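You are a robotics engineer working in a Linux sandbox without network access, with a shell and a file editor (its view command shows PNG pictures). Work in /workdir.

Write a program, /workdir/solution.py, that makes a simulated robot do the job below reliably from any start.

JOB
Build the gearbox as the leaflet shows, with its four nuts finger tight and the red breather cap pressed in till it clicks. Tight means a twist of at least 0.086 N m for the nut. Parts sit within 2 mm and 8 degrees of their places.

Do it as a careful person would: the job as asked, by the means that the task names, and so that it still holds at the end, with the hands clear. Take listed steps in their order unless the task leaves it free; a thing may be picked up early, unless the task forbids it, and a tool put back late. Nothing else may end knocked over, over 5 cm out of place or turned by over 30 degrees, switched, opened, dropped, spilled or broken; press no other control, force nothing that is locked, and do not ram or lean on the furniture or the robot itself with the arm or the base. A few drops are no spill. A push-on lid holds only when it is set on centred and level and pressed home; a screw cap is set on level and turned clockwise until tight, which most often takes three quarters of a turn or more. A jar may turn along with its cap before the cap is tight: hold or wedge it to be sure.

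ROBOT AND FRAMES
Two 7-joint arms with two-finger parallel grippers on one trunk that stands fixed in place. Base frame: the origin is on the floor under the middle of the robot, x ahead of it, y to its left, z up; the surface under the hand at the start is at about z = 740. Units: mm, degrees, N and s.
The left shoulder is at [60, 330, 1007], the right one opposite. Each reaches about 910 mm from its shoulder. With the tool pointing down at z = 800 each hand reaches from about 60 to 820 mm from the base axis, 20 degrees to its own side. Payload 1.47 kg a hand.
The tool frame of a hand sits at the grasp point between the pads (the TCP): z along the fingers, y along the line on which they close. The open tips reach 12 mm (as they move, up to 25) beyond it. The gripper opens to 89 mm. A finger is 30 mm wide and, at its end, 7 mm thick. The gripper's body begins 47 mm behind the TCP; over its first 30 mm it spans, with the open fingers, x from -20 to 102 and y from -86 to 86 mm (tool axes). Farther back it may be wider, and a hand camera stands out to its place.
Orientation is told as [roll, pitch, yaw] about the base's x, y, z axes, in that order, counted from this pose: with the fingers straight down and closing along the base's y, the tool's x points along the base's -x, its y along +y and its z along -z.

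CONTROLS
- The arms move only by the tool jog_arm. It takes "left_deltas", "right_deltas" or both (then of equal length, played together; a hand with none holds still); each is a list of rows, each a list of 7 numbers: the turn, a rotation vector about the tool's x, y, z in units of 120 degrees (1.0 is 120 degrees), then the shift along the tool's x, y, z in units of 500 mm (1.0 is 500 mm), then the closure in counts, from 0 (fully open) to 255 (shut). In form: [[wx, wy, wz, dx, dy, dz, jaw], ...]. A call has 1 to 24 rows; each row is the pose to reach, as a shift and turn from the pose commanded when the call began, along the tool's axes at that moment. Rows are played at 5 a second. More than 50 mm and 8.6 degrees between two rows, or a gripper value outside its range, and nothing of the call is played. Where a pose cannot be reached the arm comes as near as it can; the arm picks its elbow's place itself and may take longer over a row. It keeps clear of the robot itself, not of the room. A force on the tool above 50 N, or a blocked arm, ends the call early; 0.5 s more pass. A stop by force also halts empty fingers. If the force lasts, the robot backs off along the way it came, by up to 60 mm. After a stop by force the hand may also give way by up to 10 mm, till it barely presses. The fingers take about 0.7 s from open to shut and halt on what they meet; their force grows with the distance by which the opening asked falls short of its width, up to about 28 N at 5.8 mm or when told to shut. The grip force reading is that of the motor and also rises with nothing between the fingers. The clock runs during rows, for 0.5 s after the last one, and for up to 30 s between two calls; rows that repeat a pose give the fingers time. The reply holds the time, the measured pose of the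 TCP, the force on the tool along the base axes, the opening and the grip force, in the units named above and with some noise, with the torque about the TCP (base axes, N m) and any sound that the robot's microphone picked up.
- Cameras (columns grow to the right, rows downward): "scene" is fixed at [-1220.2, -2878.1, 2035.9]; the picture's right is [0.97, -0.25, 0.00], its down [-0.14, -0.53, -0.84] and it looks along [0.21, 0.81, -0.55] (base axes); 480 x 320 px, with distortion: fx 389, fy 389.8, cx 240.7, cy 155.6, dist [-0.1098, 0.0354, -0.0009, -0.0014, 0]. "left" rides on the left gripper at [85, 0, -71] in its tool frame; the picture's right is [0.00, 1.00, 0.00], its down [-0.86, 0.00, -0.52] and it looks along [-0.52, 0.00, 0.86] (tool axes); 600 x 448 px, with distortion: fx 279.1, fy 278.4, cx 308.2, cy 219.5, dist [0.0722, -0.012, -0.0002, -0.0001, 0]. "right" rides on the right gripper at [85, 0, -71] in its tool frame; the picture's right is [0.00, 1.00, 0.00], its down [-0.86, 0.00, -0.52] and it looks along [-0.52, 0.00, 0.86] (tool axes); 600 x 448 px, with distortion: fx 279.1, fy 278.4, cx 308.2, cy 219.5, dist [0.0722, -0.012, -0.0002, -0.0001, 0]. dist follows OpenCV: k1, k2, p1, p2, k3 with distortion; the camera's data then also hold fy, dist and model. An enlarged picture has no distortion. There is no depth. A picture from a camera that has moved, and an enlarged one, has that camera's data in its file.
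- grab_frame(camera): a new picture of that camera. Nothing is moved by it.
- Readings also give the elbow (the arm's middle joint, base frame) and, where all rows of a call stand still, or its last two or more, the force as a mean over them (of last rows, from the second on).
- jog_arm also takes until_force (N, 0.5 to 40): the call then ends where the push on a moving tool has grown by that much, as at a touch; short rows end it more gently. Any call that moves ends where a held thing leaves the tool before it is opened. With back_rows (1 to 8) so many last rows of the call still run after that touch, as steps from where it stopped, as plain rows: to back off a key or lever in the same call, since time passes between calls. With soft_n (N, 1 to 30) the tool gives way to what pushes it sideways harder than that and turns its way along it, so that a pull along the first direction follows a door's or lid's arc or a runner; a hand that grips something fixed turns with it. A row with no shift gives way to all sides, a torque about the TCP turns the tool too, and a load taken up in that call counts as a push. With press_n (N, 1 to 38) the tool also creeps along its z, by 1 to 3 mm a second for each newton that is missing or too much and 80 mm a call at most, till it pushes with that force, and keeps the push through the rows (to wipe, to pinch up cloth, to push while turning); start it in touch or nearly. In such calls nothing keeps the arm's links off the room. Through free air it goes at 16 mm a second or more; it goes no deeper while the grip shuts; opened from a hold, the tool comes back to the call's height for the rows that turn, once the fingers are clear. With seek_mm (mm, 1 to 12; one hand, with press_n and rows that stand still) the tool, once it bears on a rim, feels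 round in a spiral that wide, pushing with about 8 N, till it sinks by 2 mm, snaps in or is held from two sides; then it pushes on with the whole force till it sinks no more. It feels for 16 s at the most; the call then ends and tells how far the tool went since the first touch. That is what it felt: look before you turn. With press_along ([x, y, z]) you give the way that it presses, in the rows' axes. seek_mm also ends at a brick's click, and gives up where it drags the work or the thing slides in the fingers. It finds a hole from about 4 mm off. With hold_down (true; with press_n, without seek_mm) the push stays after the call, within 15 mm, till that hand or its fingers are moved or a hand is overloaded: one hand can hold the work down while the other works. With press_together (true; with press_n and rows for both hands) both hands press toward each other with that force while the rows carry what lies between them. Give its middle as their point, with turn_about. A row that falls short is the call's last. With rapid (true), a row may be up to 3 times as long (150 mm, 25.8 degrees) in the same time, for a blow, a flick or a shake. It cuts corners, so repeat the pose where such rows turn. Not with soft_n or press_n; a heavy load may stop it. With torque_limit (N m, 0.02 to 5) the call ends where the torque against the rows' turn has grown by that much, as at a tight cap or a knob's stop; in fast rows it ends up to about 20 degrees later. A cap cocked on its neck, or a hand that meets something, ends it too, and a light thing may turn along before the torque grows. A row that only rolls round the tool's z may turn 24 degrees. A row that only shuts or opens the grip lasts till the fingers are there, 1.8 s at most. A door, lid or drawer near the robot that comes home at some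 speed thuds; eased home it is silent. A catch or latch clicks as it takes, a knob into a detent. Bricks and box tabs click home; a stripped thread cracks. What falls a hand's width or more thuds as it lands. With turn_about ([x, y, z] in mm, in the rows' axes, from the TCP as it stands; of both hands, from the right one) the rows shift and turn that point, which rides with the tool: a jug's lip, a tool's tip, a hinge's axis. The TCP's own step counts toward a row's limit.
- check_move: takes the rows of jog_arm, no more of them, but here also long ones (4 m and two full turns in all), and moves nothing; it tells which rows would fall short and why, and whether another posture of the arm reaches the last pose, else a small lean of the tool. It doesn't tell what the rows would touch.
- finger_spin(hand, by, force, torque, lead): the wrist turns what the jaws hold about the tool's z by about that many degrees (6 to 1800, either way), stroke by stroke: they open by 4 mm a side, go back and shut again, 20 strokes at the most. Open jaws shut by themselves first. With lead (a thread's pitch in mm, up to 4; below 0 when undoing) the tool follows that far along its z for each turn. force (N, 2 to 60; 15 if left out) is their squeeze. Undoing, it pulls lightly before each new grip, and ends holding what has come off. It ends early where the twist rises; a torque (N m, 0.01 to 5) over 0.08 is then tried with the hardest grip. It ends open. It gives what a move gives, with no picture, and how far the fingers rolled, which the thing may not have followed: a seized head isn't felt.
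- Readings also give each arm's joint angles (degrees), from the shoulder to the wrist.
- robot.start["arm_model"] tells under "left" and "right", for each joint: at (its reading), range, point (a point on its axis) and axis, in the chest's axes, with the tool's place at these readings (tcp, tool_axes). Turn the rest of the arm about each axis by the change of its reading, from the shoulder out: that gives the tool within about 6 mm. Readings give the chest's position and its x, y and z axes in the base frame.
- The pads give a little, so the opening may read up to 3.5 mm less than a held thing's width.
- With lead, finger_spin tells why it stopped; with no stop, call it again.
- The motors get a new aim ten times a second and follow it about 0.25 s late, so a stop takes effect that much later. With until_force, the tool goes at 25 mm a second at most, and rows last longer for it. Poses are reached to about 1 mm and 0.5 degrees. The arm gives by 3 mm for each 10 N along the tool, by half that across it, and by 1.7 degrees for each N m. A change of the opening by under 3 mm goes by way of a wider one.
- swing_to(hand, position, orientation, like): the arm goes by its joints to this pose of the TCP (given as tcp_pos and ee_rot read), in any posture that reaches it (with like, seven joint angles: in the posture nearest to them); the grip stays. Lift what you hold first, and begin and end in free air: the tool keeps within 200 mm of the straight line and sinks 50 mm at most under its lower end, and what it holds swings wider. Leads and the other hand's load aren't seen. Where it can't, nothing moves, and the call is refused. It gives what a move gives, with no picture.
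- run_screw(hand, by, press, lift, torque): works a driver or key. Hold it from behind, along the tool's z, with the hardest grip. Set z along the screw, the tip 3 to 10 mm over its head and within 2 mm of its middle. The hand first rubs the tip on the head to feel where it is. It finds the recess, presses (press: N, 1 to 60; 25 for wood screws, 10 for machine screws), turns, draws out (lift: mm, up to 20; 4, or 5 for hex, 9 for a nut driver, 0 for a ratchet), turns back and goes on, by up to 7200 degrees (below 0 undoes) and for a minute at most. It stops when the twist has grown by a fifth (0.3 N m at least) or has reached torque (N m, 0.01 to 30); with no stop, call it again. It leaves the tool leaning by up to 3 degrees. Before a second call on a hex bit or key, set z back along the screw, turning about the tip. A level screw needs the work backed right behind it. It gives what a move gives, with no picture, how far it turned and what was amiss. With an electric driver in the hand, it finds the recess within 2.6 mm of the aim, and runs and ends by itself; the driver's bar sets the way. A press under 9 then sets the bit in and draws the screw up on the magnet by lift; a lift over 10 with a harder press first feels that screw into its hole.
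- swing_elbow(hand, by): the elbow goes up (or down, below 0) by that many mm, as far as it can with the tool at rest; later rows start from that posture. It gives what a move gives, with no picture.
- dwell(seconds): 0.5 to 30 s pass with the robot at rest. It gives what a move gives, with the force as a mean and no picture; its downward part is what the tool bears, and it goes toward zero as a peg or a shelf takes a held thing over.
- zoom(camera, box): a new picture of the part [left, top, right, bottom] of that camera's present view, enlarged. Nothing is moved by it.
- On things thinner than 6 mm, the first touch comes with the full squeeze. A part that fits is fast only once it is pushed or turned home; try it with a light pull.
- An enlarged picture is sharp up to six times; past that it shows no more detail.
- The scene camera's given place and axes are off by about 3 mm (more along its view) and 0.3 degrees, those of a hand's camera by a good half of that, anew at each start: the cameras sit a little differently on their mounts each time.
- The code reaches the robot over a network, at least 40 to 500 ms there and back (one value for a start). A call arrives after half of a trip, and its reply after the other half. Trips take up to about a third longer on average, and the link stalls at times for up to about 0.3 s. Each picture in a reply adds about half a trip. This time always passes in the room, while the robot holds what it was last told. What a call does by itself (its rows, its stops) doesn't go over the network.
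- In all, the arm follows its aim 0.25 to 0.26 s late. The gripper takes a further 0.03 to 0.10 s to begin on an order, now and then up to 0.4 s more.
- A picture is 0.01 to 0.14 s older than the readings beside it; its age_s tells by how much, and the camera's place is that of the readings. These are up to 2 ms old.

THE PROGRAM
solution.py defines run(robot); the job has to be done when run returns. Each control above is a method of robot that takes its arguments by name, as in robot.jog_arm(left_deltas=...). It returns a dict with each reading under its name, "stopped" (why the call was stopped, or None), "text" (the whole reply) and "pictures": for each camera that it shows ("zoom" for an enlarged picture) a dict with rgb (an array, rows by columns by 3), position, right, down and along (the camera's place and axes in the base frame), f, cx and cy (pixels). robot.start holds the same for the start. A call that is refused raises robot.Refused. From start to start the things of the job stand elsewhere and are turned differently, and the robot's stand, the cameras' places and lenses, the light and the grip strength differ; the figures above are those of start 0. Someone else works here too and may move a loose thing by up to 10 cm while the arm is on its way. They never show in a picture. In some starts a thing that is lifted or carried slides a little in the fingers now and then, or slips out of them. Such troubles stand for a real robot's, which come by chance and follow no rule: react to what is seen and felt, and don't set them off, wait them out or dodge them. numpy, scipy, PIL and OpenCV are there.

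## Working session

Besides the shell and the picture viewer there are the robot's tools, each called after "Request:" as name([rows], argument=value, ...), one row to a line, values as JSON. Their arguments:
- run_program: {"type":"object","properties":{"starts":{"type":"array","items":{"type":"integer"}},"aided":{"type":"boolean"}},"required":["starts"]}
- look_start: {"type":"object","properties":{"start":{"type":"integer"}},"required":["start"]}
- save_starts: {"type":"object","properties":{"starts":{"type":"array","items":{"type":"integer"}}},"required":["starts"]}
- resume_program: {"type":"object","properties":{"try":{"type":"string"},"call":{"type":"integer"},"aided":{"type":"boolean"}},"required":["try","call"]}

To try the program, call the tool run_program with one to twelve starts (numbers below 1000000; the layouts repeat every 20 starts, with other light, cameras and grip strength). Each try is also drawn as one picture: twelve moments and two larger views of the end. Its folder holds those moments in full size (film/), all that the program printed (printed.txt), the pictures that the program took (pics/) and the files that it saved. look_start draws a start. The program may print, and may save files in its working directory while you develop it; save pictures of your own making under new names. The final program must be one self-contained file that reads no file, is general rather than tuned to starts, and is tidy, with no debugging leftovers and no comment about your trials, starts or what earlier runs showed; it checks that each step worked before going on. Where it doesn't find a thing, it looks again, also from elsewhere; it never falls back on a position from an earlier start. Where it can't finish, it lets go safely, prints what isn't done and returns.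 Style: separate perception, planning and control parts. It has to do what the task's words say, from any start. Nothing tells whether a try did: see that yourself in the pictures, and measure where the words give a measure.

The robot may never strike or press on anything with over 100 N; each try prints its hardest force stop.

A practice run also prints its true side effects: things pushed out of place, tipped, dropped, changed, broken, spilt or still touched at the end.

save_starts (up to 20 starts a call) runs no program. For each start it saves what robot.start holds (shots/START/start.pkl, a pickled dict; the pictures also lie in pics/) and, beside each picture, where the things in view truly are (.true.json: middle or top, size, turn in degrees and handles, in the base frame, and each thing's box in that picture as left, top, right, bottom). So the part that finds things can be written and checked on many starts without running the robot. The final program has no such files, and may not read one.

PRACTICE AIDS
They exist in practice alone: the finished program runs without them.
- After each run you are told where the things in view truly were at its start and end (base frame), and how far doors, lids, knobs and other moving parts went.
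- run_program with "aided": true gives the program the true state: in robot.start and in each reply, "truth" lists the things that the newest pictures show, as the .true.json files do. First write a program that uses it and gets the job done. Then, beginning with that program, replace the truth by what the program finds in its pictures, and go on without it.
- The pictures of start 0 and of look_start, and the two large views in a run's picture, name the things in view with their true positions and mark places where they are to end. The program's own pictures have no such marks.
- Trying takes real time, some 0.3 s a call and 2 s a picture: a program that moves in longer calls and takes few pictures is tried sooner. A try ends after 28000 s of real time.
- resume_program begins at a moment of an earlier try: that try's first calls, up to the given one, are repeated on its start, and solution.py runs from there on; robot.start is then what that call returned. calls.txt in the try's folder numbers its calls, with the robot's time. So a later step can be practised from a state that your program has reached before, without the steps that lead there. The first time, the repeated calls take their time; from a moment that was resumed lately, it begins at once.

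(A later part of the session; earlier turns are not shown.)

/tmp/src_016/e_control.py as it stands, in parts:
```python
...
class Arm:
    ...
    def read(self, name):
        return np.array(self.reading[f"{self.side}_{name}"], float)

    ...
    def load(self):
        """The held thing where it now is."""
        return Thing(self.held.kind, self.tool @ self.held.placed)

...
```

```bash
cd /workdir && cat src/a_geometry.py; cat dev/test_rescue.py
```

```text
"""Builds the two-stage gearbox of the leaflet with two arms and their hand cameras.

The file has five parts: geometry, perception, planning, control and the job itself.
Lengths are in mm, angles in degrees and forces in N. A frame is a 4 x 4 matrix; a hand
pose is the vector [x, y, z, roll, pitch, yaw] with a yaw that is not wrapped.
"""
from collections import Counter
from dataclasses import dataclass, replace
from functools import lru_cache
from heapq import heapify, heappop, heappush
from itertools import islice, product
from operator import itemgetter

import cv2
import numpy as np
from scipy.optimize import least_squares
from scipy.spatial.transform import Rotation


# ======================================================================================
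# Geometry
# ======================================================================================

UP = np.array([0.0, 0.0, 1.0])


def frame(position=(0, 0, 0), yaw=0.0, pitch=0.0, roll=0.0):
    result = np.eye(4)
    result[:3, :3] = Rotation.from_euler("xyz", [roll, pitch, yaw], degrees=True).as_matrix()
    result[:3, 3] = position
    return result


def nudge(change):
    """The frame of a change (a shift and a rotation vector), or the frames of many."""
    change = np.asarray(change, float)
    rows = change.reshape(-1, 6)
    result = np.zeros((len(rows), 4, 4))
    result[:, :3, :3] = Rotation.from_rotvec(rows[:, 3:], degrees=True).as_matrix()
    result[:, :3, 3], result[:, 3, 3] = rows[:, :3], 1
    return result.reshape(*change.shape[:-1], 4, 4)


def change_between(first, second):
    """The shift and rotation vector, in the first frame's axes, that lead to the second."""
    step = np.linalg.inv(first) @ second
    return np.r_[step[:3, 3], Rotation.from_matrix(step[:3, :3]).as_rotvec(degrees=True)]


def apply(placed, points):
    return np.asarray(points, float) @ placed[:3, :3].T + placed[:3, 3]


def raised(placed, by):
    return frame((0, 0, by)) @ placed


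def heading(placed):
    return float(np.degrees(np.arctan2(placed[1, 0], placed[0, 0])))


def lean(placed):
    return float(np.degrees(np.arccos(np.clip(placed[2, 2], -1, 1))))


def apart(first, second):
    """The level distance between two frames."""
    return float(np.linalg.norm(first[:2, 3] - second[:2, 3]))


def wrap(angle, period=360.0):
    return (angle + period / 2) % period - period / 2


def unit(vectors):
    return vectors / np.maximum(np.linalg.norm(vectors, axis=-1, keepdims=True), 1e-9)


def spokes(angles):
    radians = np.radians(np.asarray(angles, float))
    return np.stack([np.cos(radians), np.sin(radians), np.zeros_like(radians)], axis=-1)


FINGERS_DOWN = np.diag([-1.0, 1.0, -1.0, 1.0])
CAMERA_MOUNT = frame((85.1, 0, -71.3), pitch=-31.1) @ frame(yaw=90)
FULL_OPENING = 89.0
SIDE_SIGN = {"left": 1.0, "right": -1.0}


def tool_frame(pose):
    return frame(pose[:3], pose[5], pose[4], pose[3]) @ FINGERS_DOWN


def tool_pose(tool, near_yaw):
    """The hand pose of a tool frame, with its yaw on the branch next to near_yaw."""
    roll, pitch, yaw = Rotation.from_matrix((tool @ FINGERS_DOWN)[:3, :3]).as_euler(
        "xyz", degrees=True)
    return np.r_[tool[:3, 3], roll, pitch, near_yaw + wrap(yaw - near_yaw)]


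def above(pose, by):
    return pose + np.array([0, 0, by, 0, 0, 0.0])


def tip_reach(opening):
    """How far the fingertips stand beyond the TCP; they swing on 55 mm links."""
    return float(np.sqrt(55.0 ** 2 - (opening / 2 - 9.0) ** 2) - 29.85)


def shoulder(side):
    return np.array([60.0, 330.0 * SIDE_SIGN[side], 1007.0])


def bearing_from_shoulder(side, position):
    offset = np.asarray(position)[:2] - shoulder(side)[:2]
    return float(np.degrees(np.arctan2(offset[1], offset[0])))

import os
os.environ['OMP_NUM_THREADS']=os.environ['OPENBLAS_NUM_THREADS']='1'
from droplib import *
import multiprocessing as mp,lib
lib.note=lambda *a:None
cv2.setNumThreads(1)
D=[d for d in drops() if d['truth']['centre'][2]>700 and d['id'] not in('13.05',) and (any(a in d['kind'].name or a==d['id'] for a in sys.argv[1:]) if sys.argv[1:] else True)]
def one(i):
    d=D[i];k=d['kind'];c=np.array(d['truth']['centre'])
    now={tuple(t['centre']) for a in d['all'] for t in a}
    things=[t for t in d['things'] if t.kind in(CASE,BLOCK,LEAFLET) or (np.linalg.norm(t.middle-c)>6 and any(np.linalg.norm(t.middle-n)<7 for n in now))]
    f=f'/tmp/found_{d["id"]}.pkl'
    if not os.path.exists(f): pickle.dump(locate_anyhow(d['views'],k,d['target'],60,solids_of(things)),open(f,'wb'))
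    p,fit=pickle.load(open(f,'rb'))
    if p is None or np.abs(Thing(k,p).middle-c).max()>2: return f"{d['id']} {k.name} NOT FOUND {fit:.2f}"
    b=Bench(next(t for t in things if t.kind is CASE),leaflet_steps());th=Thing(k,p)
    b.loose=[t for t in things if t.kind not in(CASE,BACK_OF_BENCH)]+[th];out=[];t=time.time()
    goals=turned(raised(b.case.placed,60),60)
    for _ in range(4):
        task=(b,th,goals,b.solids(th));plan=plan_fitting(*task) or plan_relay(*task)
        if not plan: out.append('FAIL');break
        if not plan.stops: out.append(f'direct {plan.cost:.0f}');break
        stop,cost=best_placing(plan.side,plan.grip,plan.stops,task[3])
        out.append(f'[{plan.side[0]} w{plan.grip.width:.0f}+{plan.opening-plan.grip.width:.0f} r{plan.pose[3]:.0f} p{plan.pose[4]:.0f}>{hand_pose(plan.side,stop@plan.grip.tool)[4]:.0f} rest {lean(stop):.0f} c{plan.cost:.0f}]')
        th.placed=frame((*stop[:2,3],740),heading(stop)) if will_stand(k,stop) else stop
        if not will_stand(k,stop):
            ax=unit(np.cross(UP,stop[:3,2]));tgt={PINION_SHAFT:100,SHORT_SHAFT:93,LONG_SHAFT:93}.get(k,90)
            R=nudge(np.r_[0,0,0,ax*(tgt-lean(stop))]);q=R@stop;q[:3,3]=stop[:3,3]
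            th.placed=raised(q,740-apply(q,np.vstack([s.hull(0) for s in k.solids]))[:,2].min())
    return f"{d['id']} {k.name[:7]} {d['mode']} fit {fit:.2f} lean {lean(p):.0f} z{c[2]-740:.0f} "+' '.join(out)+f' {time.time()-t:.0f}s'
with mp.Pool(2) as P: print(*sorted(P.map(one,range(len(D)),1),key=lambda l:l.split()[1]),sep='\n')
```

```bash
cd /workdir && grep -E "^(433|503) " runs/018_start59/replies.txt | cut -c420-900; grep -E "^(240|418|419|420) " runs/018_start56/replies.txt | cut -c380-900; echo; grep -hoE "\| [^|]*(leant|knock|struck|bumped|rammed|hardest press)[^|]*" runs/01[3-8]*/replies.txt | sed -E 's/[0-9.]+/N/g' | sort | uniq -c | sort -rn | head; grep -lE "leant" runs/0*/replies.txt
```

```text
d): the force on the tool changed by as much as was asked; the commanded pose now lies on the row's line, as far along as the tool got
hand): the force on the tool changed by as much as was asked; the commanded pose now lies on the row's line, as far along as the tool got
0.0, -200.0] | stopped in row 22 (left hand): the force on the tool changed by as much as was asked; the commanded pose now lies on the row's line, as far along as the tool got
[110.0, -320.0] | the left forearm leant on something, up to 57 N | hardest press of base, trunk or arm so far: 51 N | stops so far: 1 | stopped in row 6 (left hand): the arm was blocked (forearm on something outside); the commanded pose is now the measured one
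's z of: [110.0, -320.0] | hardest press of base, trunk or arm so far: 51 N | stops so far: 1
l's z of: [110.0, -320.0] | hardest press of base, trunk or arm so far: 51 N | stops so far: 1

    214 | hardest press of base, trunk or arm so far: N N 
      2 | the left forearm leant on something, up to N N 
      1 | hardest press of base, trunk or arm so far: N N
runs/018_start56/replies.txt
```

```bash
cd /workdir && cat > dev/fk.py <<'E'
import pickle,numpy as np,glob
from scipy.spatial.transform import Rotation as R
np.set_printoptions(suppress=True,precision=1,linewidth=200)
S=pickle.load(open(sorted(glob.glob('/workdir/shots/*/start.pkl'))[0],'rb'))
M=S['arm_model']
def fk(side,q):
    m=M[side];J=m['joints'] if 'joints' in m else None
    T=np.eye(4);out=[]
    for j,a in zip(J,q):
        p,ax=np.array(j['point'],float),np.array(j['axis'],float)
        out.append((T[:3,:3]@p+T[:3,3]+[0,0,1007],T[:3,:3]@ax))
        r=R.from_rotvec(ax*np.radians(a-j['at'])).as_matrix();D=np.eye(4);D[:3,:3]=r;D[:3,3]=p-r@p;T=T@D
    return out,T[:3,:3]@np.array(m['tcp'])+T[:3,3]+[0,0,1007],T[:3,:3]@np.array(m['tool_axes']).T
if __name__=='__main__':
    print({k:(v if k!='joints' else v[4:]) for k,v in M['left'].items()})
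    o,t,A=fk('left',[-36.6,95.3,73.6,104.7,-15.0,18.9,-91.3]);print(t,A)
    for p,a in o: print(p,a.round(2),(p-t)@A)
E
python3 dev/fk.py; grep -hE "ee_rot: \[[-0-9.]+, (4[5-9]|[5-7][0-9])\." runs/01[1-8]*/replies.txt | grep -oE "tcp_pos: [^|]*\| ee_rot: [^|]*|joint angles[^|]*|(left|right)_deltas" | paste - - - | awk '{gsub(/[\[\],|]/,""); if ($5<812) print}' | cut -c1-150 | awk 'NR%2==0' | head -30
```

```text
{'at': [38.55, -17.6, -15.22, 126.48, -4.83, 70.6, -154.39], 'range': [[-175.0, 175.0], [-116.0, 118.0], [-175.0, 175.0], [-3.0, 181.0], [-175.0, 175.0], [-95.0, 178.0], [-175.0, 175.0]], 'point': [[60.0, 330.0, 0.0], [60.0, 330.0, 0.0], [-9.3, 385.2, 279.3], [37.1, 365.9, 294.6], [354.3, 221.0, 253.7], [354.3, 221.0, 253.7], [422.8, 188.1, 156.7]], 'axis': [[0.0, 0.0, -1.0], [0.6232, 0.782, 0.0], [0.2364, -0.1884, -0.9532], [0.4057, 0.9106, -0.0794], [-0.8505, 0.4079, 0.3322], [0.4324, 0.9017, 0.0], [0.0, 0.0, 1.0]], 'slides': [False, False, False, False, False, False, False], 'tcp': [422.8, 188.1, 6.9], 'tool_axes': [[-1.0, 0.0002, 0.0], [0.0002, 1.0, 0.0], [0.0, 0.0, -1.0]]}
left_deltas	tcp_pos: 289.7 72.5 777.2  ee_rot: -0.4 60.4 59.6 	joint angles: -1.3 19.1 18.1 145.8 65.3 60.3 -160.6 
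left_deltas	tcp_pos: 289.6 73.4 768.4  ee_rot: -0.4 60.5 59.6 	joint angles: -3.5 21.2 20.2 145.4 64.9 58.7 -161.5 
right_deltas	tcp_pos: 579.2 -14.5 789.5  ee_rot: 0.2 59.4 -89.9 	joint angles: -7.9 43.2 28.6 106.6 68.2 42.0 -134.9 
right_deltas	tcp_pos: 580.6 -14.1 767.0  ee_rot: 0.3 59.4 -89.9 	joint angles: -7.5 46.7 28.4 105.0 68.3 41.1 -136.9 
right_deltas	tcp_pos: 579.8 -14.3 767.0  ee_rot: 0.3 59.4 -89.4 	joint angles: -7.5 46.7 28.2 104.9 67.8 41.5 -136.8 
right_deltas	tcp_pos: 580.1 -12.6 776.8  ee_rot: 0.2 64.5 -89.9 	joint angles: -36.2 70.6 61.6 109.8 22.4 22.4 -113.5 
right_deltas	tcp_pos: 580.2 -12.9 768.0  ee_rot: 0.2 64.6 -89.9 	joint angles: -35.9 71.7 61.1 109.2 22.0 22.3 -114.1 
left_deltas	tcp_pos: 420.5 15.9 789.7  ee_rot: 0.0 64.9 90.0 	joint angles: -55.3 76.2 65.8 144.7 -10.8 0.8 -91.6 
left_deltas	tcp_pos: 419.5 15.4 768.1  ee_rot: -1.1 64.5 88.9 	joint angles: -53.7 78.3 62.8 143.5 -12.1 -0.4 -93.5 
left_deltas	tcp_pos: 419.7 15.5 768.1  ee_rot: -1.1 64.5 88.9 	joint angles: -53.7 78.3 62.8 143.5 -12.1 -0.5 -93.5 
right_deltas	tcp_pos: 380.2 -103.9 790.6  ee_rot: 1.0 74.7 -88.6 	joint angles: -6.2 24.9 7.5 145.0 86.9 71.8 -169.5 
right_deltas	tcp_pos: 380.6 -104.0 784.8  ee_rot: 1.3 74.2 -88.4 	joint angles: -6.0 25.9 7.5 144.6 87.2 71.1 -170.1 
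right_deltas	tcp_pos: 289.8 -78.0 806.2  ee_rot: 1.8 74.7 -58.4 	joint angles: 22.3 24.4 -12.9 141.4 69.4 84.7 -168.2 
right_deltas	tcp_pos: 289.9 -78.1 783.9  ee_rot: 1.0 73.3 -59.2 	joint angles: 22.4 27.7 -12.2 140.3 70.3 82.7 -170.1 
right_deltas	tcp_pos: 289.9 -78.1 783.9  ee_rot: 1.0 73.3 -59.2 	joint angles: 22.4 27.7 -12.2 140.3 70.3 82.7 -170.1 
left_deltas	tcp_pos: 279.7 124.7 796.8  ee_rot: 0.4 63.3 90.7 	joint angles: 33.2 3.1 -27.8 166.8 90.6 64.2 -168.1 
left_deltas	tcp_pos: 279.6 124.6 796.8  ee_rot: 0.4 63.3 90.7 	joint angles: 33.2 3.1 -27.8 166.9 90.6 64.2 -168.1 
left_deltas	tcp_pos: 460.6 98.3 775.7  ee_rot: -1.4 54.3 87.9 	joint angles: -19.4 26.5 31.6 134.0 74.7 41.9 -149.2 
left_deltas	tcp_pos: 461.1 97.8 767.8  ee_rot: -2.0 54.3 87.5 	joint angles: -19.2 28.0 31.5 133.6 75.4 41.0 -150.8 
left_deltas	tcp_pos: 579.9 -55.7 807.1  ee_rot: -1.4 74.9 88.6 	joint angles: -37.5 94.8 73.7 106.0 -14.4 18.9 -90.4 
left_deltas	tcp_pos: 584.3 -57.9 802.7  ee_rot: -6.1 74.5 84.0 	joint angles: -36.6 95.3 73.6 104.7 -15.0 18.9 -91.3 
left_deltas	tcp_pos: 584.7 -57.7 802.8  ee_rot: -6.2 74.5 83.9 	joint angles: -36.6 95.3 73.6 104.7 -15.0 18.9 -91.3 
left_deltas	tcp_pos: 332.2 -18.8 793.3  ee_rot: -3.2 68.9 56.4 	joint angles: 26.9 28.8 -2.9 129.8 77.4 73.8 -159.2 
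left_deltas	tcp_pos: 332.2 -18.7 793.2  ee_rot: -3.2 68.9 56.4 	joint angles: 26.9 28.8 -2.9 129.8 77.4 73.7 -159.2 
left_deltas	tcp_pos: 418.8 98.2 776.3  ee_rot: -1.4 64.4 88.2 	joint angles: -8.0 24.5 15.1 139.8 85.6 57.9 -162.0 
left_deltas	tcp_pos: 419.4 98.1 769.1  ee_rot: -1.5 64.4 88.2 	joint angles: -7.9 26.0 15.0 139.2 85.9 57.6 -163.0 Traceback (most recent call last):
  File "/workdir/dev/fk.py", line 16, in <module>
    o,t,A=fk('left',[-36.6,95.3,73.6,104.7,-15.0,18.9,-91.3]);print(t,A)
          ~~^^^^^^^^^^^^^^^^^^^^^^^^^^^^^^^^^^^^^^^^^^^^^^^^^
  File "/workdir/dev/fk.py", line 9, in fk
    for j,a in zip(J,q):
               ~~~^^^^^
TypeError: 'NoneType' object is not iterable
```

```bash
cd /workdir && python3 - <<'E'
s=open('dev/fk.py').read()
s=s.replace("J=m['joints'] if 'joints' in m else None","J=[dict(at=a,point=p,axis=x) for a,p,x in zip(m['at'],m['point'],m['axis'])]")
s=s[:s.index("if __name__")]+'''if __name__=='__main__':
    for side,q in (('left',[-36.6,95.3,73.6,104.7,-15.0,18.9,-91.3]),('left',[-53.7,78.3,62.8,143.5,-12.1,-0.4,-93.5]),('right',[-35.9,71.7,61.1,109.2,22,22.3,-114.1]),('right',[-6.0,25.9,7.5,144.6,87.2,71.1,-170.1]),('left',[26.9,28.8,-2.9,129.8,77.4,73.8,-159.2]),('right',[-7.5,46.7,28.2,104.9,67.8,41.5,-136.8])):
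        o,t,A=fk(side,q);print(side,'tcp',t,'elbow',o[3][0],'wrist',o[4][0],'in tool',(o[4][0]-t)@A,'j6 axis',(o[5][1]@A).round(2),'j7',o[6][0],(o[6][0]-t)@A)
'''
open('dev/fk.py','w').write(s)
E
python3 dev/fk.py; grep -E "^(411|412|413|414) " runs/018_start56/replies.txt | grep -oE "joint angles[^|]*\| elbow[^|]*"
```

```text
left tcp [584.6 -57.7 802.8] elbow [323.2 462.6 965.2] wrist [507.  179.9 867.6] in tool [   1.7   76.  -246.8] j6 axis [-1.  0. -0.] j7 [583.6  86.7 842.4] [  -0.    -0.  -149.8]
left tcp [418.7  15.3 767.7] elbow [ 270.4  537.5 1042.9] wrist [342.8 236.4 877.4] in tool [   4.6   75.9 -246.8] j6 axis [-1.   0.1  0. ] j7 [418.7 150.5 832.1] [   0.    -0.  -149.8]
right tcp [580.3 -12.8 768.5] elbow [ 318.8 -460.6 1074.9] wrist [ 510.4 -222.3  902.4] in tool [  30.9  -69.4 -246.8] j6 axis [ 0.9  0.4 -0. ] j7 [ 580.1 -148.   832.9] [  -0.     0.  -149.8]
right tcp [ 381.1 -104.1  784.6] elbow [ 234.6 -341.5 1247.9] wrist [ 368.4 -321.3  923.8] in tool [  74.9  -13.2 -246.8] j6 axis [ 0.2  1.  -0. ] j7 [ 381.7 -248.3  825.4] [  -0.    -0.  -149.8]
left tcp [332.7 -19.  793.8] elbow [ 228.1  247.7 1238.5] wrist [410.7 172.8 948.1] in tool [  71.    27.  -246.8] j6 axis [-0.4  0.9 -0. ] j7 [402.8 102.  847.6] [  -0.     0.  -149.8]
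right tcp [579.9 -15.1 766.8] elbow [ 306.1 -337.4 1174.3] wrist [ 528.6 -199.5  940.2] in tool [  55.3  -52.1 -246.8] j6 axis [ 0.7  0.7 -0. ] j7 [ 580.6 -143.9  843.2] [  -0.     0.  -149.8]
joint angles: [10.6, 24.9, 55.4, 109.2, -27.4, 76.7, -14.1] | elbow: [198.0, 261.2, 1258.1] 
joint angles: [-20.6, 45.0, 62.0, 101.4, -15.8, 37.4, -52.2] | elbow: [290.1, 365.5, 1198.1] 
joint angles: [-39.3, 85.4, 79.2, 110.3, -11.4, 19.3, -82.4] | elbow: [321.5, 475.5, 1022.3] 
```

```bash
cd /workdir
sed -n 1,400p src/c_perception.py
```

```text
# ======================================================================================
# Perception
# ======================================================================================

class View:
    """A picture together with the place of the camera that took it."""

    def __init__(self, picture, mount_error=np.zeros(6), bias=np.zeros(3), bench_colour=None):
        self.rgb = np.ascontiguousarray(picture["rgb"])
        axes = np.array([picture["right"], picture["down"], picture["along"]]).T
        self.told = frame(picture["position"])
        self.told[:3, :3] = Rotation.from_matrix(axes).as_matrix()
        self.focal = np.array([picture["f"], picture.get("fy", picture["f"])])
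        self.centre = np.array([picture["cx"], picture["cy"]])
        self.distortion = np.asarray(picture.get("dist", (0.0, 0.0)))[:2]
        self.clear = np.ones(self.rgb.shape[:2], np.uint8)
        self.blurred, self.bench_colour = {}, bench_colour
        self.correct(mount_error, bias)

    def correct(self, mount_error, bias):
        unbiased = frame(-bias) @ self.told
        self.tool = unbiased @ np.linalg.inv(CAMERA_MOUNT)
        self.camera = unbiased @ nudge(mount_error)
        self.eye = self.camera[:3, 3]

    def stretch(self, flat):
        squared = np.minimum(np.sum(flat * flat, axis=-1, keepdims=True), 3.0)
        return 1 + squared * (self.distortion[0] + squared * self.distortion[1])

    def project(self, points):
        local = (points - self.eye) @ self.camera[:3, :3]
        flat = local[..., :2] / np.maximum(local[..., 2:], 5.0)
        return flat * self.stretch(flat) * self.focal + self.centre

    def on_level(self, pixels, height):
        """Where the rays through these pixels meet the level plane at this height."""
        seen = flat = (np.asarray(pixels, float) - self.centre) / self.focal
        for _ in range(6):
            flat = seen / self.stretch(flat)
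        rays = np.concatenate([flat, np.ones_like(flat[..., :1])], -1) @ self.camera[:3, :3].T
        return self.eye + rays * (height - self.eye[2]) / np.minimum(rays[..., 2:], -0.05)

    def pixels_per_mm(self, point):
        return self.focal[0] / max((point - self.eye) @ self.camera[:3, 2], 50.0)

    def smoothed(self, sigma):
        """The picture on a scale on which edges count about alike in light and shade."""
        if sigma not in self.blurred:
            levels = np.log(self.rgb + np.float32(30))
            self.blurred = {sigma: cv2.GaussianBlur(levels, (0, 0), sigma)}
        return self.blurred[sigma]

    def covered_by(self, solids, margin):
        mask = np.zeros(self.rgb.shape[:2], np.uint8)
        for solid in solids:
            corners = np.clip(self.project(solid.hull(margin)), -20000, 20000).astype(np.int32)
            cv2.fillConvexPoly(mask, cv2.convexHull(corners), 1)
        return mask

    def fingers(self, opening):
        return [solid.moved(self.tool) for solid in finger_solids(opening)]

    def mask_hand(self, opening):
        self.clear = 1 - self.covered_by(self.fingers(opening), 4)
        self.clear[max(int(self.centre[1] + 0.73 * self.focal[1]), 0):] = 0
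        return self


FIT = itemgetter(1)     # of a frame and its fit


def sample(image, pixels):
    pixels = pixels.astype(np.float32)
    return cv2.remap(image, pixels[..., 0], pixels[..., 1], cv2.INTER_LINEAR,
                     borderMode=cv2.BORDER_CONSTANT if image.ndim == 2 else cv2.BORDER_REPLICATE)


def visible_edges(kind, placed, eye, blockers=()):
    """The edges of a thing that can be seen from the eye, in the thing's own frame."""
    inverse = np.linalg.inv(placed)
    eye = apply(inverse, eye)
    sideways = unit(np.cross(UP, eye))
    outline = [line(side * radius * sideways + UP * bottom, side * radius * sideways + UP * top,
                    int((top - bottom) / 1.5))
               for radius, bottom, top in kind.flanks for side in (-1, 1)]
    edges = np.vstack(kind.edges + outline)
    sight = edges[:, None, :3] + unit(eye - edges[:, None, :3]) * np.geomspace(1, 110, 36)[:, None]
    hidden = np.zeros(len(edges), bool)
    middle = sight.mean(axis=0)
    spread = np.linalg.norm(edges[:, :3] - edges[:, :3].mean(axis=0), axis=1).max()
    for solid in kind.solids + [blocker.moved(inverse) for blocker in blockers]:
        if solid.distance(middle).min() < spread:
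            hidden |= solid.distance(sight).min(axis=1) < -0.3
    return edges[~hidden]


def doubled(along):
    """What edge_directions shows on an edge that runs along these vectors."""
    x, y = along[..., 0], along[..., 1]
    return np.stack([y * y - x * x, -2 * x * y], axis=-1)


def gradients(image):
    return [cv2.Sobel(image, cv2.CV_32F, *order, scale=1 / 8) for order in ((1, 0), (0, 1))]


def contrast(image):
    return np.hypot(*gradients(image)).max(axis=-1)


def edge_directions(image, faint):
    """An image's gradients as doubled angles, of length one unless they are faint."""
    dx, dy = gradients(image)
    xx, yy, xy = (dx * dx).sum(-1), (dy * dy).sum(-1), (dx * dy).sum(-1)
    return np.dstack([xx - yy, 2 * xy]) / (xx + yy + faint ** 2)[..., None]


def direction_field(views, plane, half, step):
    """Edge directions in a square of a plane, averaged over the views."""
    ticks = np.arange(-half, half + 1) * step
    points = apply(plane, np.stack([*np.meshgrid(ticks, ticks), np.zeros((len(ticks),) * 2)], -1))
    total, weight = 0.0, 0.0
    for view in views:
        pixels = view.project(points)
        blur = float(np.clip(0.5 * step * view.pixels_per_mm(plane[:3, 3]), 0.6,
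                             step * view.focal[0] / 250))
        flat = sample(view.smoothed(max(blur, 0.6)), pixels)
        seen = cv2.erode(sample(view.clear, pixels), np.ones((3, 3), np.uint8))
        total = total + edge_directions(flat, 0.04) * seen[..., None]
        weight = weight + seen
    return (total / np.maximum(weight, min(len(views), 2))[..., None]).astype(np.float32)


def search(views, kind, guess, span, turns, step, blockers=()):
    """Slides and turns a thing's edges over its level; gives the best frame and its score."""
    plane = guess @ frame((0, 0, kind.level))
    eye = apply(np.linalg.inv(plane), views[0].eye)
    outlines = []
    for turn in turns:
        edges = visible_edges(kind, guess @ frame(yaw=turn),
                              views[0].eye if len(views) == 1 else apply(guess, UP * 1000), blockers)
        if len(edges) < 12:
            return guess, 0.0
        edges = moved_edges(edges, frame((0, 0, -kind.level), turn))
        ends = np.stack([edges[:, :3], edges[:, :3] + 0.01 * edges[:, 3:]])
        if len(views) == 1:
            ends = eye + (ends - eye) * eye[2] / (eye[2] - ends[..., 2:])
        outlines.append((ends[0, :, :2] / step, unit(ends[1, :, :2] - ends[0, :, :2])))
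    size = int(max(np.abs(points).max() for points, _ in outlines)) + 2
    reach = int(span / step)
    field = cv2.GaussianBlur(direction_field(views, plane, size + reach, step), (0, 0), 0.6)
    best = (guess, -1.0)
    for turn, (points, along) in zip(turns, outlines):
        template = np.zeros((2 * size + 1, 2 * size + 1, 2), np.float32)
        column, row = np.round(points + size).astype(int).T
        np.add.at(template, (row, column), doubled(along))
        _, score, _, at = cv2.minMaxLoc(cv2.matchTemplate(field, template, cv2.TM_CCORR))
        if score / len(points) > best[1]:
            shift = (np.array(at) - reach) * step
            best = (guess @ frame((*shift, 0), turn), score / len(points))
    return best


@dataclass
class EdgeMatch:
    """Model points of a thing, each paired with the nearest strong edge in one view."""
    view: View
    points: np.ndarray
    pixels: np.ndarray
    normals: np.ndarray
    weights: np.ndarray

    def misses(self, placed):
        offsets = self.view.project(apply(placed, self.points)) - self.pixels
        return np.sum(offsets * self.normals, axis=1)


def match_edges(view, edges, placed, reach):
    image = view.smoothed(0.9)
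    points = apply(placed, edges[:, :3])
    pixels = view.project(points)
    inside = sample(view.clear, pixels[None])[0] > 0
    along = unit(view.project(points + 0.01 * edges[:, 3:] @ placed[:3, :3].T) - pixels)
    normals = along[:, ::-1] * [1, -1]
    scale = view.pixels_per_mm(points.mean(axis=0))
    offsets = np.linspace(-1, 1, 41) * max(reach * scale, 2.0)
    probes = pixels[:, None] + normals[:, None] * offsets[:, None]

    def slope(direction):
        shift = 0.7 * direction[:, None]
        return np.linalg.norm(sample(image, probes + shift) - sample(image, probes - shift), axis=-1)

    across = slope(normals)
    peaks = np.zeros_like(across)
    peaks[:, 1:-1] = (across[:, 1:-1] >= across[:, :-2]) & (across[:, 1:-1] > across[:, 2:])
    peaks *= across * (across > 1.5 * slope(along))
    best = np.argmax(peaks * np.exp(-np.linspace(-1, 1, 41) ** 2), axis=1)
    rows = np.arange(len(best))
    weights = np.clip(peaks[rows, best] / 0.04 - 0.4, 0, 1) * inside
    return EdgeMatch(view, edges[:, :3], probes[rows, best], normals / scale, weights)


ON_ITS_FOOT = np.array([5.0, 5.0, 0.01, 0.01, 0.01, 20.0])


def refine(views, kind, guess, freedom=ON_ITS_FOOT, blockers=(), expected=None, pivot=None):
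    """Fits a thing's edges to the views; gives its frame and the share of edges that fit.

    The freedom tells how far the thing may well have shifted and turned from the expected
    frame, along and about the axes of the pivot.
    """
    expected = guess if expected is None else expected
    pivot = expected if pivot is None else pivot
    lever = np.linalg.inv(pivot) @ expected
    change, placed = change_between(pivot, guess @ np.linalg.inv(lever)), guess
    seen = {view: visible_edges(kind, guess, view.eye, blockers) for view in views}
    seen = {view: edges for view, edges in seen.items() if len(edges) >= 12}
    if not seen:
        return guess, 0.0
    for reach in (0.9, 0.6, 0.4, 0.3):
        matches = [match_edges(view, edges, placed, reach) for view, edges in seen.items()]
        weights = np.concatenate([match.weights for match in matches])

        def misses(trial):
            return np.concatenate([match.misses(pivot @ nudge(trial) @ lever) for match in matches])

        def residuals(step):
            return np.r_[soften(misses(change + step) * weights, reach / 4),
                         0.3 * (change + step) / freedom]

        change = change + least_squares(residuals, np.zeros(6), method="lm", max_nfev=70).x
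        placed = pivot @ nudge(change) @ lever
    return placed, float(np.mean(weights * (np.abs(misses(change)) < 0.2 + 0.05 * len(views))))


def soften(misses, scale):
    """Residuals whose squares grow only slowly for outliers."""
    return np.sign(misses) * scale * np.sqrt(np.log1p((misses / scale) ** 2))


def turns_of(kind, step):
    if not kind.look_period:
        return np.zeros(1)
    count = int(np.ceil(np.radians(kind.look_period) * kind.radius / (1.6 * step)))
    return np.arange(count) * kind.look_period / count


def locate(view, kind, guess, span, blockers=()):
    """The exact frame of a thing that stands near the guess, and how well it fits."""
    step = max(0.3, kind.radius / 60)
    turns = turns_of(kind, step) - kind.look_period / 6
    rough, _ = search([view], kind, guess, span, turns, step, blockers)
    starts = [search([view], kind, rough, 4, some, step, blockers)[0]
              for some in np.array_split(turns, min(len(turns), 3))]
    return max((refine([view], kind, start, blockers=blockers) for start in starts), key=FIT)


def agreement(view, field, edges, frames):
    """For each of many frames, how well the edges agree with those of an enlarged picture.

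    The field holds the picture's edge directions, and a bonus for the part's own colour.
    """
    local = (np.linalg.inv(view.camera) @ frames).astype(np.float32)
    edges = np.swapaxes(edges, -1, -2).astype(np.float32)
    x, y, z = np.moveaxis(local[:, :3, :3] @ edges[..., :3, :] + local[:, :3, 3:], 1, 0)
    dx, dy, dz = np.moveaxis(local[:, :3, :3] @ edges[..., 3:, :], 1, 0)
    x, y = x / z, y / z
    dx, dy = dx - x * dz, dy - y * dz
    seen = sample(field, np.stack([x, y], -1) * np.float32(view.focal) + np.float32(view.centre))
    return np.mean((seen[..., 0] * (dy * dy - dx * dx) - 2 * seen[..., 1] * dx * dy)
                   / (dx * dx + dy * dy + 1e-6) + seen[..., 2], axis=1)


def field_of(view, point, blur, spread, bonus=None):
    """A view's edge directions and a bonus, with picture and field blurred by so many mm."""
    scale = view.pixels_per_mm(point)
    sigma = round(max(blur * scale, 0.7), 1)
    inner = cv2.erode(view.clear, np.ones((3, 3), np.uint8), borderValue=0)
    field = np.dstack([edge_directions(view.smoothed(sigma), 0.03 / sigma),
                       0 * inner if bonus is None else bonus])
    return cv2.GaussianBlur(np.float32(field * inner[..., None]), (0, 0), spread * scale)


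def climb(score, frames, spread, rounds, random):
    """Improves each frame by random trial steps of shrinking size; gives the best first."""
    for size in np.geomspace(1, 0.3, rounds):
        steps = random.normal(size=(len(frames), 16, 6)) * spread * size
        steps *= random.random(steps.shape) < 0.6
        steps[:, 0] = 0
        trials = frames[:, None] @ nudge(steps)
        scores = score(trials.reshape(-1, 4, 4)).reshape(len(frames), -1)
        frames = trials[np.arange(len(frames)), scores.argmax(axis=1)]
    return frames[np.argsort(-scores.max(axis=1))]


def distinct(frames, count, gap):
    """The first frames whose places or axes differ from those of all before them."""
    keys, kept = np.hstack([frames[:, :3, 3], 4 * gap * frames[:, :3, 2]]), []
    for k, key in enumerate(keys):
        if len(kept) < count and (np.linalg.norm(keys[kept] - key, axis=1) > gap).all():
            kept.append(k)
    return frames[kept]


@lru_cache
def rough_outlines(kind, count):
    """A round part's outline about its middle, as seen from 0, 10, ... 180 degrees off its axis."""
    drums = [(solid.rounding - 1.5 * (kind in TEETH and solid.rounding > 15),
              *(solid.placed[2, 3] + np.array([-1, 1]) * solid.half[2])) for solid in kind.solids]
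    rims = [(radius, end) for radius, *ends in drums for end in ends]
    rims += product(kind.bores, (0, kind.height))
    plain = Kind(kind.name, [circle(radius, end, count=int(4 * radius)) for radius, end in rims],
                 [cylinder(*drum) for drum in drums], kind.level, flanks=drums)
    middle, outlines = frame(-UP * kind.height / 2), []
    for angle in np.clip(np.arange(0, 181, 10), 1, 179):
        edges = visible_edges(plain, middle, apply(frame(pitch=angle), 260 * UP))
        outlines.append(moved_edges(edges, middle)[np.arange(count) * len(edges) // count])
    return np.array(outlines, np.float32)


def outline_score(fields, kind, count):
    """A function that tells how well a round part's outline fits with its middle at some frames."""

    def score(frames):
        total, facing, axes = 0.0, frames.copy(), frames[:, :3, 2]
        for view, field in fields.items():
            sight = unit(view.eye - frames[:, :3, 3])
            facing[:, :3, 1] = unit(np.cross(axes, sight))
            facing[:, :3, 0] = np.cross(facing[:, :3, 1], axes)
            angles = np.degrees(np.arccos(np.clip(np.sum(sight * axes, axis=1), -1, 1)))
            outlines = rough_outlines(kind, count)[np.round(angles / 10).astype(int)]
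            total = total + agreement(view, field, outlines, facing)
        return total

    return score


def guesses(masks, kind, centre, span, blockers, random):
    """Many frames in which a round part's middle might have come to rest near a place."""
    thinnest = min(kind.grip_width, kind.height) / 2
    points = np.c_[centre[:2] + random.uniform(-span, span, (300000, 2)),
                   BENCH_HEIGHT + thinnest + 120 * random.random(300000) ** 2]
    against = 0
    for view, mask in masks.items():
        if not kind.colour:
            mask = contrast(view.smoothed(1.2)) > 0.025
        near = cv2.GaussianBlur(np.float32(mask), (0, 0),
                                0.2 * kind.grip_width * view.pixels_per_mm(centre))
        against = against + (sample(near, view.project(points).reshape(-1, 100, 2)).ravel() < 0.1)
    points = points[random.random(len(points)) < 0.2 ** (against ** 2)]
    room = room_at(points, blockers)
    points = points[(room > 0.6 * thinnest) & (room < kind.extent + GEAR_HEIGHT)]
    count = min(30000, 30 * len(points))
    leans = np.r_[random.normal(0, 8, count), random.normal(95, 5, count),
                  np.degrees(np.arccos(random.uniform(-1, 1, 2 * count)))]
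    turns = spokes(random.uniform(0, 360, len(leans))) * leans[:, None]
    frames = nudge(np.hstack([random.choice(points, len(leans)), turns]))
    return frames[frames[:, 2, 3] - np.abs(frames[:, 2, 2]) * kind.height / 2 > BENCH_HEIGHT - 2]


def likely_middles(views, kind, centre, span, blockers, tint, random):
    """The frames about a round part's middle in which its rough outline and colour fit best."""
    masks = {view: colour_masks(view)[kind.colour or "steel"] for view in views}
    frames = guesses(masks, kind, centre, span, blockers, random)
    if not len(frames):
        return frames
    blur = np.sqrt(kind.extent) / 3.2
    coarse, fine = (
        outline_score({view: field_of(view, centre, size, size / 2, tint * mask)
                       for view, mask in masks.items()}, kind, count)
        for size, count in ((blur, 32), (blur / 2, 80)))
    spread = blur * step_sizes(kind) * [1, 1, 1, 1, 1, 0]
    scores = np.concatenate([coarse(chunk) for chunk in np.array_split(frames, 30)])
    frames = distinct(frames[np.argsort(-scores)[:3000]], 250, 3 * blur)
    frames = distinct(climb(coarse, frames, 1.5 * spread, 8, random), 50, 2 * blur)
    frames = climb(fine, np.vstack([frames, frames @ frame(roll=180)]), spread, 12, random)
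    if kind.reversible:
        frames[frames[:, 2, 2] < 0] @= frame(roll=180)
    core = np.outer(np.linspace(-0.4, 0.4, 9), UP * kind.height)
    free = [room_at(apply(middle, core), blockers).min() > -1 for middle in frames]
    return distinct(frames[free], 8, 2 * blur)


def likely_covers(views, centre, span, blockers, random):
    """The frames about the cover's middle that fit best, each starting from one of its bosses."""
    middles = np.array([
        boss @ frame(UP * BOSS.height / 2, yaw) @ frame((0, -y, -COVER.height / 2))
        for boss in likely_middles(views, BOSS, centre, span, blockers, 0.0, random)
        if lean(boss) < 50 for _, y in SEATS for yaw in range(0, 360, 3)])
    edges = moved_edges(np.vstack(COVER.edges)[::3], frame(-UP * COVER.height / 2))
    fields = {view: field_of(view, centre, 0.5, 1.2) for view in views}

    def score(frames):
        return sum(agreement(view, field, edges, frames) for view, field in fields.items())

    if len(middles):
        middles = climb(score, middles[np.argsort(-score(middles))[:60]], 2 * step_sizes(COVER),
                        12, random)
    return distinct(middles, 6, 3) if len(middles) else []
```

```bash
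cd /workdir && sed -n 400,710p src/c_perception.py; grep -E "^\[(30[6-9]|3[1-7][0-9]) " runs/018_start57/log.txt | grep -E "study|closer|leads|inspect (long|short)" | sed -E 's/ w[0-9]+ c[0-9]+//g; s/ +/ /g' | cut -c1-200
```

```text
    return distinct(middles, 6, 3) if len(middles) else []


def step_sizes(kind):
    """Shifts and turns that each move a thing's edges by about a millimetre."""
    tilt = 70 / kind.extent
    return np.array([1, 1, max(1.3, kind.height / 25), tilt, tilt, 60 / kind.radius])


def settle(fields, kind, middle, blockers, random):
    """Lets all of a thing's edges settle into ever sharper fields; gives its frame and score."""
    lowered = frame(-UP * kind.height / 2)
    seen = {view: visible_edges(kind, middle @ lowered, view.eye, blockers) for view in fields[0]}
    seen = {view: moved_edges(edges, lowered)[random.permutation(len(edges))[:150]]
            for view, edges in seen.items() if len(edges) >= 30}
    if len(seen) < 2:
        return middle @ lowered, 0.0
    middles = np.array([middle] * 4)
    for size, field in zip((1.0, 0.4), fields):
        def score(frames):
            return sum(agreement(view, field[view], edges, frames) for view, edges in seen.items())

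        middles = climb(score, middles, size * step_sizes(kind), 7, random)[:2]
    return middles[0] @ lowered, score(middles)[0] / len(seen)


ANYHOW = np.array([5.0, 5.0, 5.0, 20.0, 20.0, 20.0])


def credit(views, kind, placed, blockers):
    """How much a fit counts: less where most of the thing is hidden, nothing below the bench."""
    shown, all_told = (sum(len(visible_edges(kind, placed, view.eye, solids)) for view in views)
                       for solids in (blockers, []))
    sunk = room_at(apply(placed, np.vstack(kind.edges)[:, :3]), []).min() < -2.5
    return 0.0 if sunk or not shown else min(1.0, 2 * shown / all_told)


def locate_anyhow(views, kind, centre, span, blockers, hints=()):
    """The frame of a part that lies anyhow near a place, and how well it fits.

    The hints are frames to be tried besides those that the search comes up with.
    """
    random, best, halfway = np.random.default_rng(0), (None, 0.0), frame(UP * kind.height / 2)
    blockers = [solid for solid in blockers if solid.distance(centre) < 1.5 * span + 80]
    hints = [hint @ halfway for hint in hints if apart(hint @ halfway, frame(centre)) < 1.3 * span]
    fields = [{view: field_of(view, centre, 0.2, blur) for view in views} for blur in (0.6, 0.3)]
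    period = 360 / TEETH[kind][0] if kind in TEETH else kind.period % 360
    for tint in (1.0, 0.5, 2.0) if kind.colour else (0.3, 0.0, 0.6):
        if kind is COVER:
            middles = likely_covers(views, centre, span, blockers, random)
        else:
            middles = likely_middles(views, kind, centre, span, blockers, tint, random)
        middles = [middle @ frame(yaw=turn) for middle in (*middles, *hints)
                   for turn in np.unique(np.arange(3) / 3 * period)]
        found = [settle(fields, kind, middle, blockers, random) for middle in middles]
        for placed, _ in sorted(found, key=FIT)[-3:]:
            placed, fit = refine(views, kind, placed, ANYHOW, blockers)
            best = max(best, (placed, fit * credit(views, kind, placed, blockers)), key=FIT)
        global DBG; DBG = tint  #dbg
        if best[1] > 0.62:
            break
        jitter = nudge(random.normal(size=(8, 6)) * 2 * step_sizes(kind))
        hints = best[0] @ halfway @ jitter if best[1] > 0.3 else []
    return best


JUST_TAKEN = np.array([3.0, 0.7, 0.1, 0.3, 0.5, 2.0])
SAGGED = np.array([0.15, 0.7, 5.0, 0.3, 0.5, 2.0])
BETWEEN_PADS = np.array([5.0, 0.7, 5.0, 0.5, 15.0, 3.0])


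def locate_held(view, held, width, likely):
    """Where a thing now is in the fingers (in the tool frame), and how well it fits.

    One picture hardly tells a shift along the pads from one toward their tips, so a change
    within the likely freedom is preferred unless another fits clearly better.
    """
    kind, expected, fingers = held.kind, view.tool @ held.placed, view.fingers(width + 0.8)
    pivot = view.tool @ frame((0, 0, tip_reach(width) - 6))
    lever = np.linalg.inv(pivot) @ expected
    field = cv2.GaussianBlur(edge_directions(view.smoothed(1.0), 0.012), (0, 0), 1.5)
    shifts = np.array(list(product(np.arange(-10, 10.1, 0.5), [0.0], np.arange(-6, 14.1, 0.5))))
    changes, scores = [], []
    for tilt in np.arange(-24, 24.1, 2.0):
        placed = pivot @ frame(pitch=tilt) @ lever
        edges = moved_edges(visible_edges(kind, placed, view.eye, fingers), placed)[::2]
        if not len(edges):
            return held.placed, 0.0
        along = unit(view.project(edges[:, :3] + 0.01 * edges[:, 3:]) - view.project(edges[:, :3]))
        pixels = view.project(edges[:, :3] + (shifts @ view.tool[:3, :3].T)[:, None])
        scores.append(np.sum(sample(field, pixels) * doubled(along), axis=-1).mean(axis=1))
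        changes.append(np.hstack([shifts, np.tile([0, tilt, 0], (len(shifts), 1))]))
    changes = np.array(changes)

    def best_within(freedom, starts):
        ranks = scores - 0.015 * np.sum((changes / freedom) ** 2, axis=-1)
        best = changes[np.arange(len(ranks)), ranks.argmax(axis=1)][np.argsort(-ranks.max(axis=1))]
        return max((refine([view], kind, pivot @ nudge(change) @ lever, freedom, fingers, expected,
                           pivot) for change in best[:starts]), key=FIT)

    usual, other = best_within(likely, 1), best_within(BETWEEN_PADS, 3)
    note('   held', *[x for p, f in (usual, other) for x in (change_between(pivot, p @ np.linalg.inv(lever)), f)])  #dbg
    placed, fit = other if other[1] > usual[1] + 0.15 else usual
    return np.linalg.inv(view.tool) @ placed, fit


def locate_seated(views, kind, home, blockers):
    """The frame of a part that should sit at home, and how well it fits."""
    guess, _ = search(views[:1], kind, home, 4, np.arange(-10, 10.1), max(0.3, kind.radius / 100),
                      blockers)
    return refine(views, kind, guess, np.array([0.3, 0.3, 5, 1, 1, 20.0]), blockers, home)


def calibrate(views, readings, case):
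    """Finds a hand camera's mount error and bias, and the case, from views round the case."""
    bias = np.mean([view.told[:3, 3] - apply(tool, CAMERA_MOUNT[:3, 3])
                    for view, tool in zip(views, readings)], axis=0)

    def sightings(depth):
        for view in views:
            view.correct(np.r_[depth * UP, 0, 0, 0], bias)
        return [search([view], CASE, case, 14, np.arange(-2, 2.1), 0.6) for view in views]

    depth = max(np.arange(-9, 9.1, 3), key=lambda depth: sum(map(FIT, sightings(depth))))
    matches, fits = [], []
    for view, (placed, _) in zip(views, sightings(depth)):
        placed, fit = refine([view], CASE, placed, np.array([5, 5, 3, 0.5, 0.5, 3.0]))
        edges = visible_edges(CASE, placed, view.eye)
        matches.append(match_edges(view, edges[edges[:, 2] == CASE_RINGS], placed, 0.4))
        fits.append(fit)
    note('   calviews', depth, np.array(fits))  #dbg
    if np.mean(fits) < 0.56:
        return None

    def residuals(trial):
        for match in matches:
            match.view.correct(trial[:6], bias)
        placed = case @ frame((*trial[6:8], 0), trial[8])
        misses = np.concatenate([match.misses(placed) * match.weights for match in matches])
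        return np.r_[soften(misses, 0.15), 0.1 * trial[:3], 0.8 * trial[3:6]]

    solved = least_squares(residuals, np.zeros(9)).x
    return solved[:6], bias, case @ frame((*solved[6:8], 0), solved[8])


def bench_colour(view):
    """The colour of the bench top, which is most of what is bright in a wide view."""
    pixels = view.rgb[view.clear > 0][::7].astype(np.float32)
    brightness = pixels.sum(axis=1)
    return np.median(pixels[brightness > 0.8 * np.percentile(brightness, 85)], axis=0)


def colour_masks(view):
    """Pixel masks of the parts' colours, judged against the bench top's own colour."""
    rgb = cv2.GaussianBlur(view.rgb.astype(np.float32), (0, 0), 0.7)
    bench = bench_colour(view) if view.bench_colour is None else view.bench_colour
    red, green, blue = np.moveaxis(np.log((rgb + 8) / (bench + 8)), -1, 0)
    masks = {"blue": (blue - red > 0.4) & (blue - green > 0.2),
             "red": (red - green > 0.35) & (red - green > 2 * (green - blue)),
             "yellow": (green - blue > 0.2) & (red - green > -0.03) & (red - blue > 0.3),
             "green": (green - red > 0.12) & (blue - green < 0.1),
             "dark": np.maximum(red, blue) < -0.95}
    masks["black"] = (green < -1.0) & (2 * green - red - blue < 0.12)
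    masks["steel"] = ~(masks["blue"] | masks["red"] | masks["yellow"] | masks["green"])
    return masks


def yellow_share(views, placed, mark):
    """How yellow the views are, on average, along a mark on the case or the cover."""
    points = apply(placed, np.add(mark, np.outer(np.linspace(-15, 15, 7), [1, 0, 0])))
    return np.mean([sample(colour_masks(view)["yellow"].astype(np.float32),
                           view.project(points)[None]) for view in views])


def find_marked(views, kind, centre, span):
    """Finds the case or the cover by its rings, and its heading by the yellow mark."""
    mark = (0, 89.2, CASE_FLOOR) if kind is CASE else (0, 73.9, COVER_PLATE)
    rings = Kind(kind.name, [moved_edges(ring, frame((0, -SEATS[1][1], 0)))
                             for ring in seat_rings(kind.level)], [], kind.level)
    middle, _ = search(views, rings, frame((*centre[:2], BENCH_HEIGHT)), span,
                       np.arange(0, 180, 3.0), 1.6)
    middle, score = search(views, rings, middle, 6, np.arange(-3, 3.1, 0.75), 0.8)
    ways = [middle @ frame(yaw=turn) @ frame((0, -SEATS[1][1], 0)) for turn in (0, 180)]
    shares = [yellow_share(views, way, mark) for way in ways]
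    note('marked', kind.name, score, shares, ways[np.argmax(shares)][:3, 3], heading(ways[np.argmax(shares)]))  #dbg
    return Thing(kind, ways[np.argmax(shares)]) if score > 0.3 and max(shares) > 0.03 else None


def find_leaflet(views, case):
    """Finds the foot of the leaflet, which stands behind the case."""
    placed, score = search(views, LEAFLET, case @ frame((230, 0, 0)), 190,
                           np.arange(-32, 32.1, 0.6), 2.0)
    note('leaflet', score, placed[:3, 3], heading(placed))  #dbg
    return Thing(LEAFLET, placed) if score > 0.3 else None


def on_bench(case, points, margin=0.0):
    """Whether points lie on the stretch of bench round the case that the parts are laid out on."""
    x, y, _ = np.moveaxis(apply(np.linalg.inv(case), points), -1, 0)
    return (x > margin - 212) & (x < 420 - margin) & (np.abs(y) < 630 - margin)


def blobs(mask, closing):
    kernel = cv2.getStructuringElement(cv2.MORPH_ELLIPSE, (closing, closing))
    closed = cv2.morphologyEx(mask.astype(np.uint8), cv2.MORPH_CLOSE, kernel)
    for contour in cv2.findContours(closed, cv2.RETR_EXTERNAL, cv2.CHAIN_APPROX_NONE)[0]:
        if len(contour) >= 12:
            yield contour


def spot_patches(view, case, solids):
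    """The patches on the bench in a wide view, clear of the solids: their kinds and middles."""
    pixels = np.dstack(np.indices(view.clear.shape)[::-1])
    ground = view.on_level(pixels, BENCH_HEIGHT)
    steep = unit(view.eye - ground)[..., 2] > 0.55
    usable = view.clear & (1 - view.covered_by(solids, 6)) & on_bench(case, ground) & steep
    inner = cv2.erode(usable, np.ones((3, 3), np.uint8), borderValue=0)
    masks = colour_masks(view)
    busy = np.any([contrast(view.smoothed(0.8)) > 0.045,
                   *(masks[colour] for colour in ("blue", "red", "yellow", "dark"))], axis=0)
    for contour in blobs(busy & (usable > 0), 3):
        outline = contour[:, 0]
        filled = cv2.drawContours(np.zeros_like(usable), [contour], 0, 1, -1)
        share = {name: mask[filled > 0].mean() for name, mask in masks.items()}
        flat = view.on_level(outline, BENCH_HEIGHT + 8)[:, :2].astype(np.float32)
        area = cv2.contourArea(flat) * unit(view.eye - np.r_[flat.mean(axis=0), BENCH_HEIGHT])[2]
        kind, colour = classify(share, area, 1 - inner[outline[:, 1], outline[:, 0]].mean())
        depth = cv2.distanceTransform(filled, cv2.DIST_L2, 3)
        core = masks[colour] & (filled > 0) if colour else depth > 0.75 * depth.max()
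        if area > 80:
            level = 0.6 * kind.level if kind else 8
            yield kind, view.on_level(pixels[core].mean(axis=0), BENCH_HEIGHT + level) - UP * level


def classify(share, area, cut):
    """The kind of part that a patch is, if any, and the colour that marks its middle."""
    if cut > 0.3:
        return None, None
    if share["yellow"] > 0.3 and 1200 < area < 5500:
        return LARGE_GEAR, "yellow"
    if share["red"] > 0.2 and 120 < area < 1000:
        return CAP, "red"
    if share["blue"] > 0.08 and 350 < area < 1700:
        return BEARING, "blue"
    if max(share["yellow"], share["red"], share["blue"], share["green"]) > 0.25:
        return None, None
    if share["dark"] > 0.2 and 550 < area < 1900:
        return SMALL_GEAR, "dark"
    if cut < 0.1 and 110 < area < 600:
        return NUT, None
    if cut < 0.2 and 650 < area < 2200:
        return PINION_SHAFT, None
    return None, None


def spot_in_all(views, case, solids):
    """Joins the views' patches into things, of no kind where none is plain; the surest first."""
    groups = []
    for view in views:
        for kind, middle in spot_patches(view, case, solids):
            group = next((g for g in groups if np.linalg.norm(g[0][1] - middle) < 18), None)
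            if group is None:
                groups.append(group := [])
            group.append((kind, middle))
    things = []
    for group in sorted(groups, key=len, reverse=True):
        kinds = [kind for kind, _ in group if kind]
        kind = max(kinds, key=kinds.count, default=None)
        middle = np.median([middle for seen, middle in group if seen is kind], axis=0)
        things.append(Thing(kind, frame(middle)))
        things[-1].count = len(group)  #dbg
    return things


def best_view(views, thing, blockers):
    """The wide view that shows most of a thing, from close by."""
    def merit(view):
        points = apply(thing.placed, np.vstack(thing.kind.edges)[::9, :3])
        clear = sample(view.clear, view.project(points)[None])[0]
        sight = points[:, None] + unit(view.eye - points)[:, None] * np.arange(10, 200, 4)[:, None]
        shown = room_at(sight.reshape(-1, 3), blockers).reshape(len(points), -1).min(axis=1) > 0
        return np.mean(clear * shown) ** 2 / np.linalg.norm(view.eye - thing.position)

    return max(sorted(views, key=lambda view: apart(view.camera, thing.placed))[:5], key=merit)


def find_block(views, case):
    """Finds the blue block in which the two plain shafts stand."""
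    patches = []
    for view in views:
        for contour in blobs(colour_masks(view)["blue"] & (view.clear > 0), 5):
            flat = view.on_level(contour[:, 0], BENCH_HEIGHT + BLOCK.level)
            area = cv2.contourArea(flat[:, :2].astype(np.float32))
            if 4000 < area < 18000 and on_bench(case, flat, -20).all():
                patches.append((abs(area - 11500), tuple(flat.mean(axis=0)[:2])))
    if not patches:
        return None
    placed, _ = search(views, BLOCK, frame((*min(patches)[1], BENCH_HEIGHT)), 70,
                       np.arange(-90, 90, 1.5), 1.6)
    placed, score = search(views, BLOCK, placed, 5, np.arange(-2, 2.1, 0.5), 0.8)
    note('block', score, placed[:3, 3], heading(placed))  #dbg
    return Thing(BLOCK, placed) if score > 0.3 else None

[306 566s] closer short shaft [572.36 128.87 754.54] [572.51 128.83 754.43] 96.38 fit 0.77
[354 657s] inspect long shaft [546.81 456.29 745. ] -2.86 moved [-0.23 -0.16] fit 0.87
[359 669s] inspect short shaft [464.44 295.83 745. ] 27.47 moved [ 5.58 -20.91] fit 0.11
[359 669s] leads ['short shaft'] [[601.0, 401.0, 755.0], [602.0, 431.0, 755.0], [822.0, 347.0, 755.0], [607.0, 392.0, 755.0], [777.0, 139.0, 755.0], [765.0, 93.0, 755.0], [661.0, 350.0, 755.0]]
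[365 680s] study short shaft [601.42 401.22 755. ] [546.81 456.66 779.36] 0.16 fit 0.58
[371 698s] closer short shaft [546.81 456.66 779.36] [546.82 456.69 779.41] 0.08 fit 0.87
[373 705s] inspect long shaft [546.7 456.34 744.91] -2.72 moved [-0.09 -0.38] fit 0.88
```

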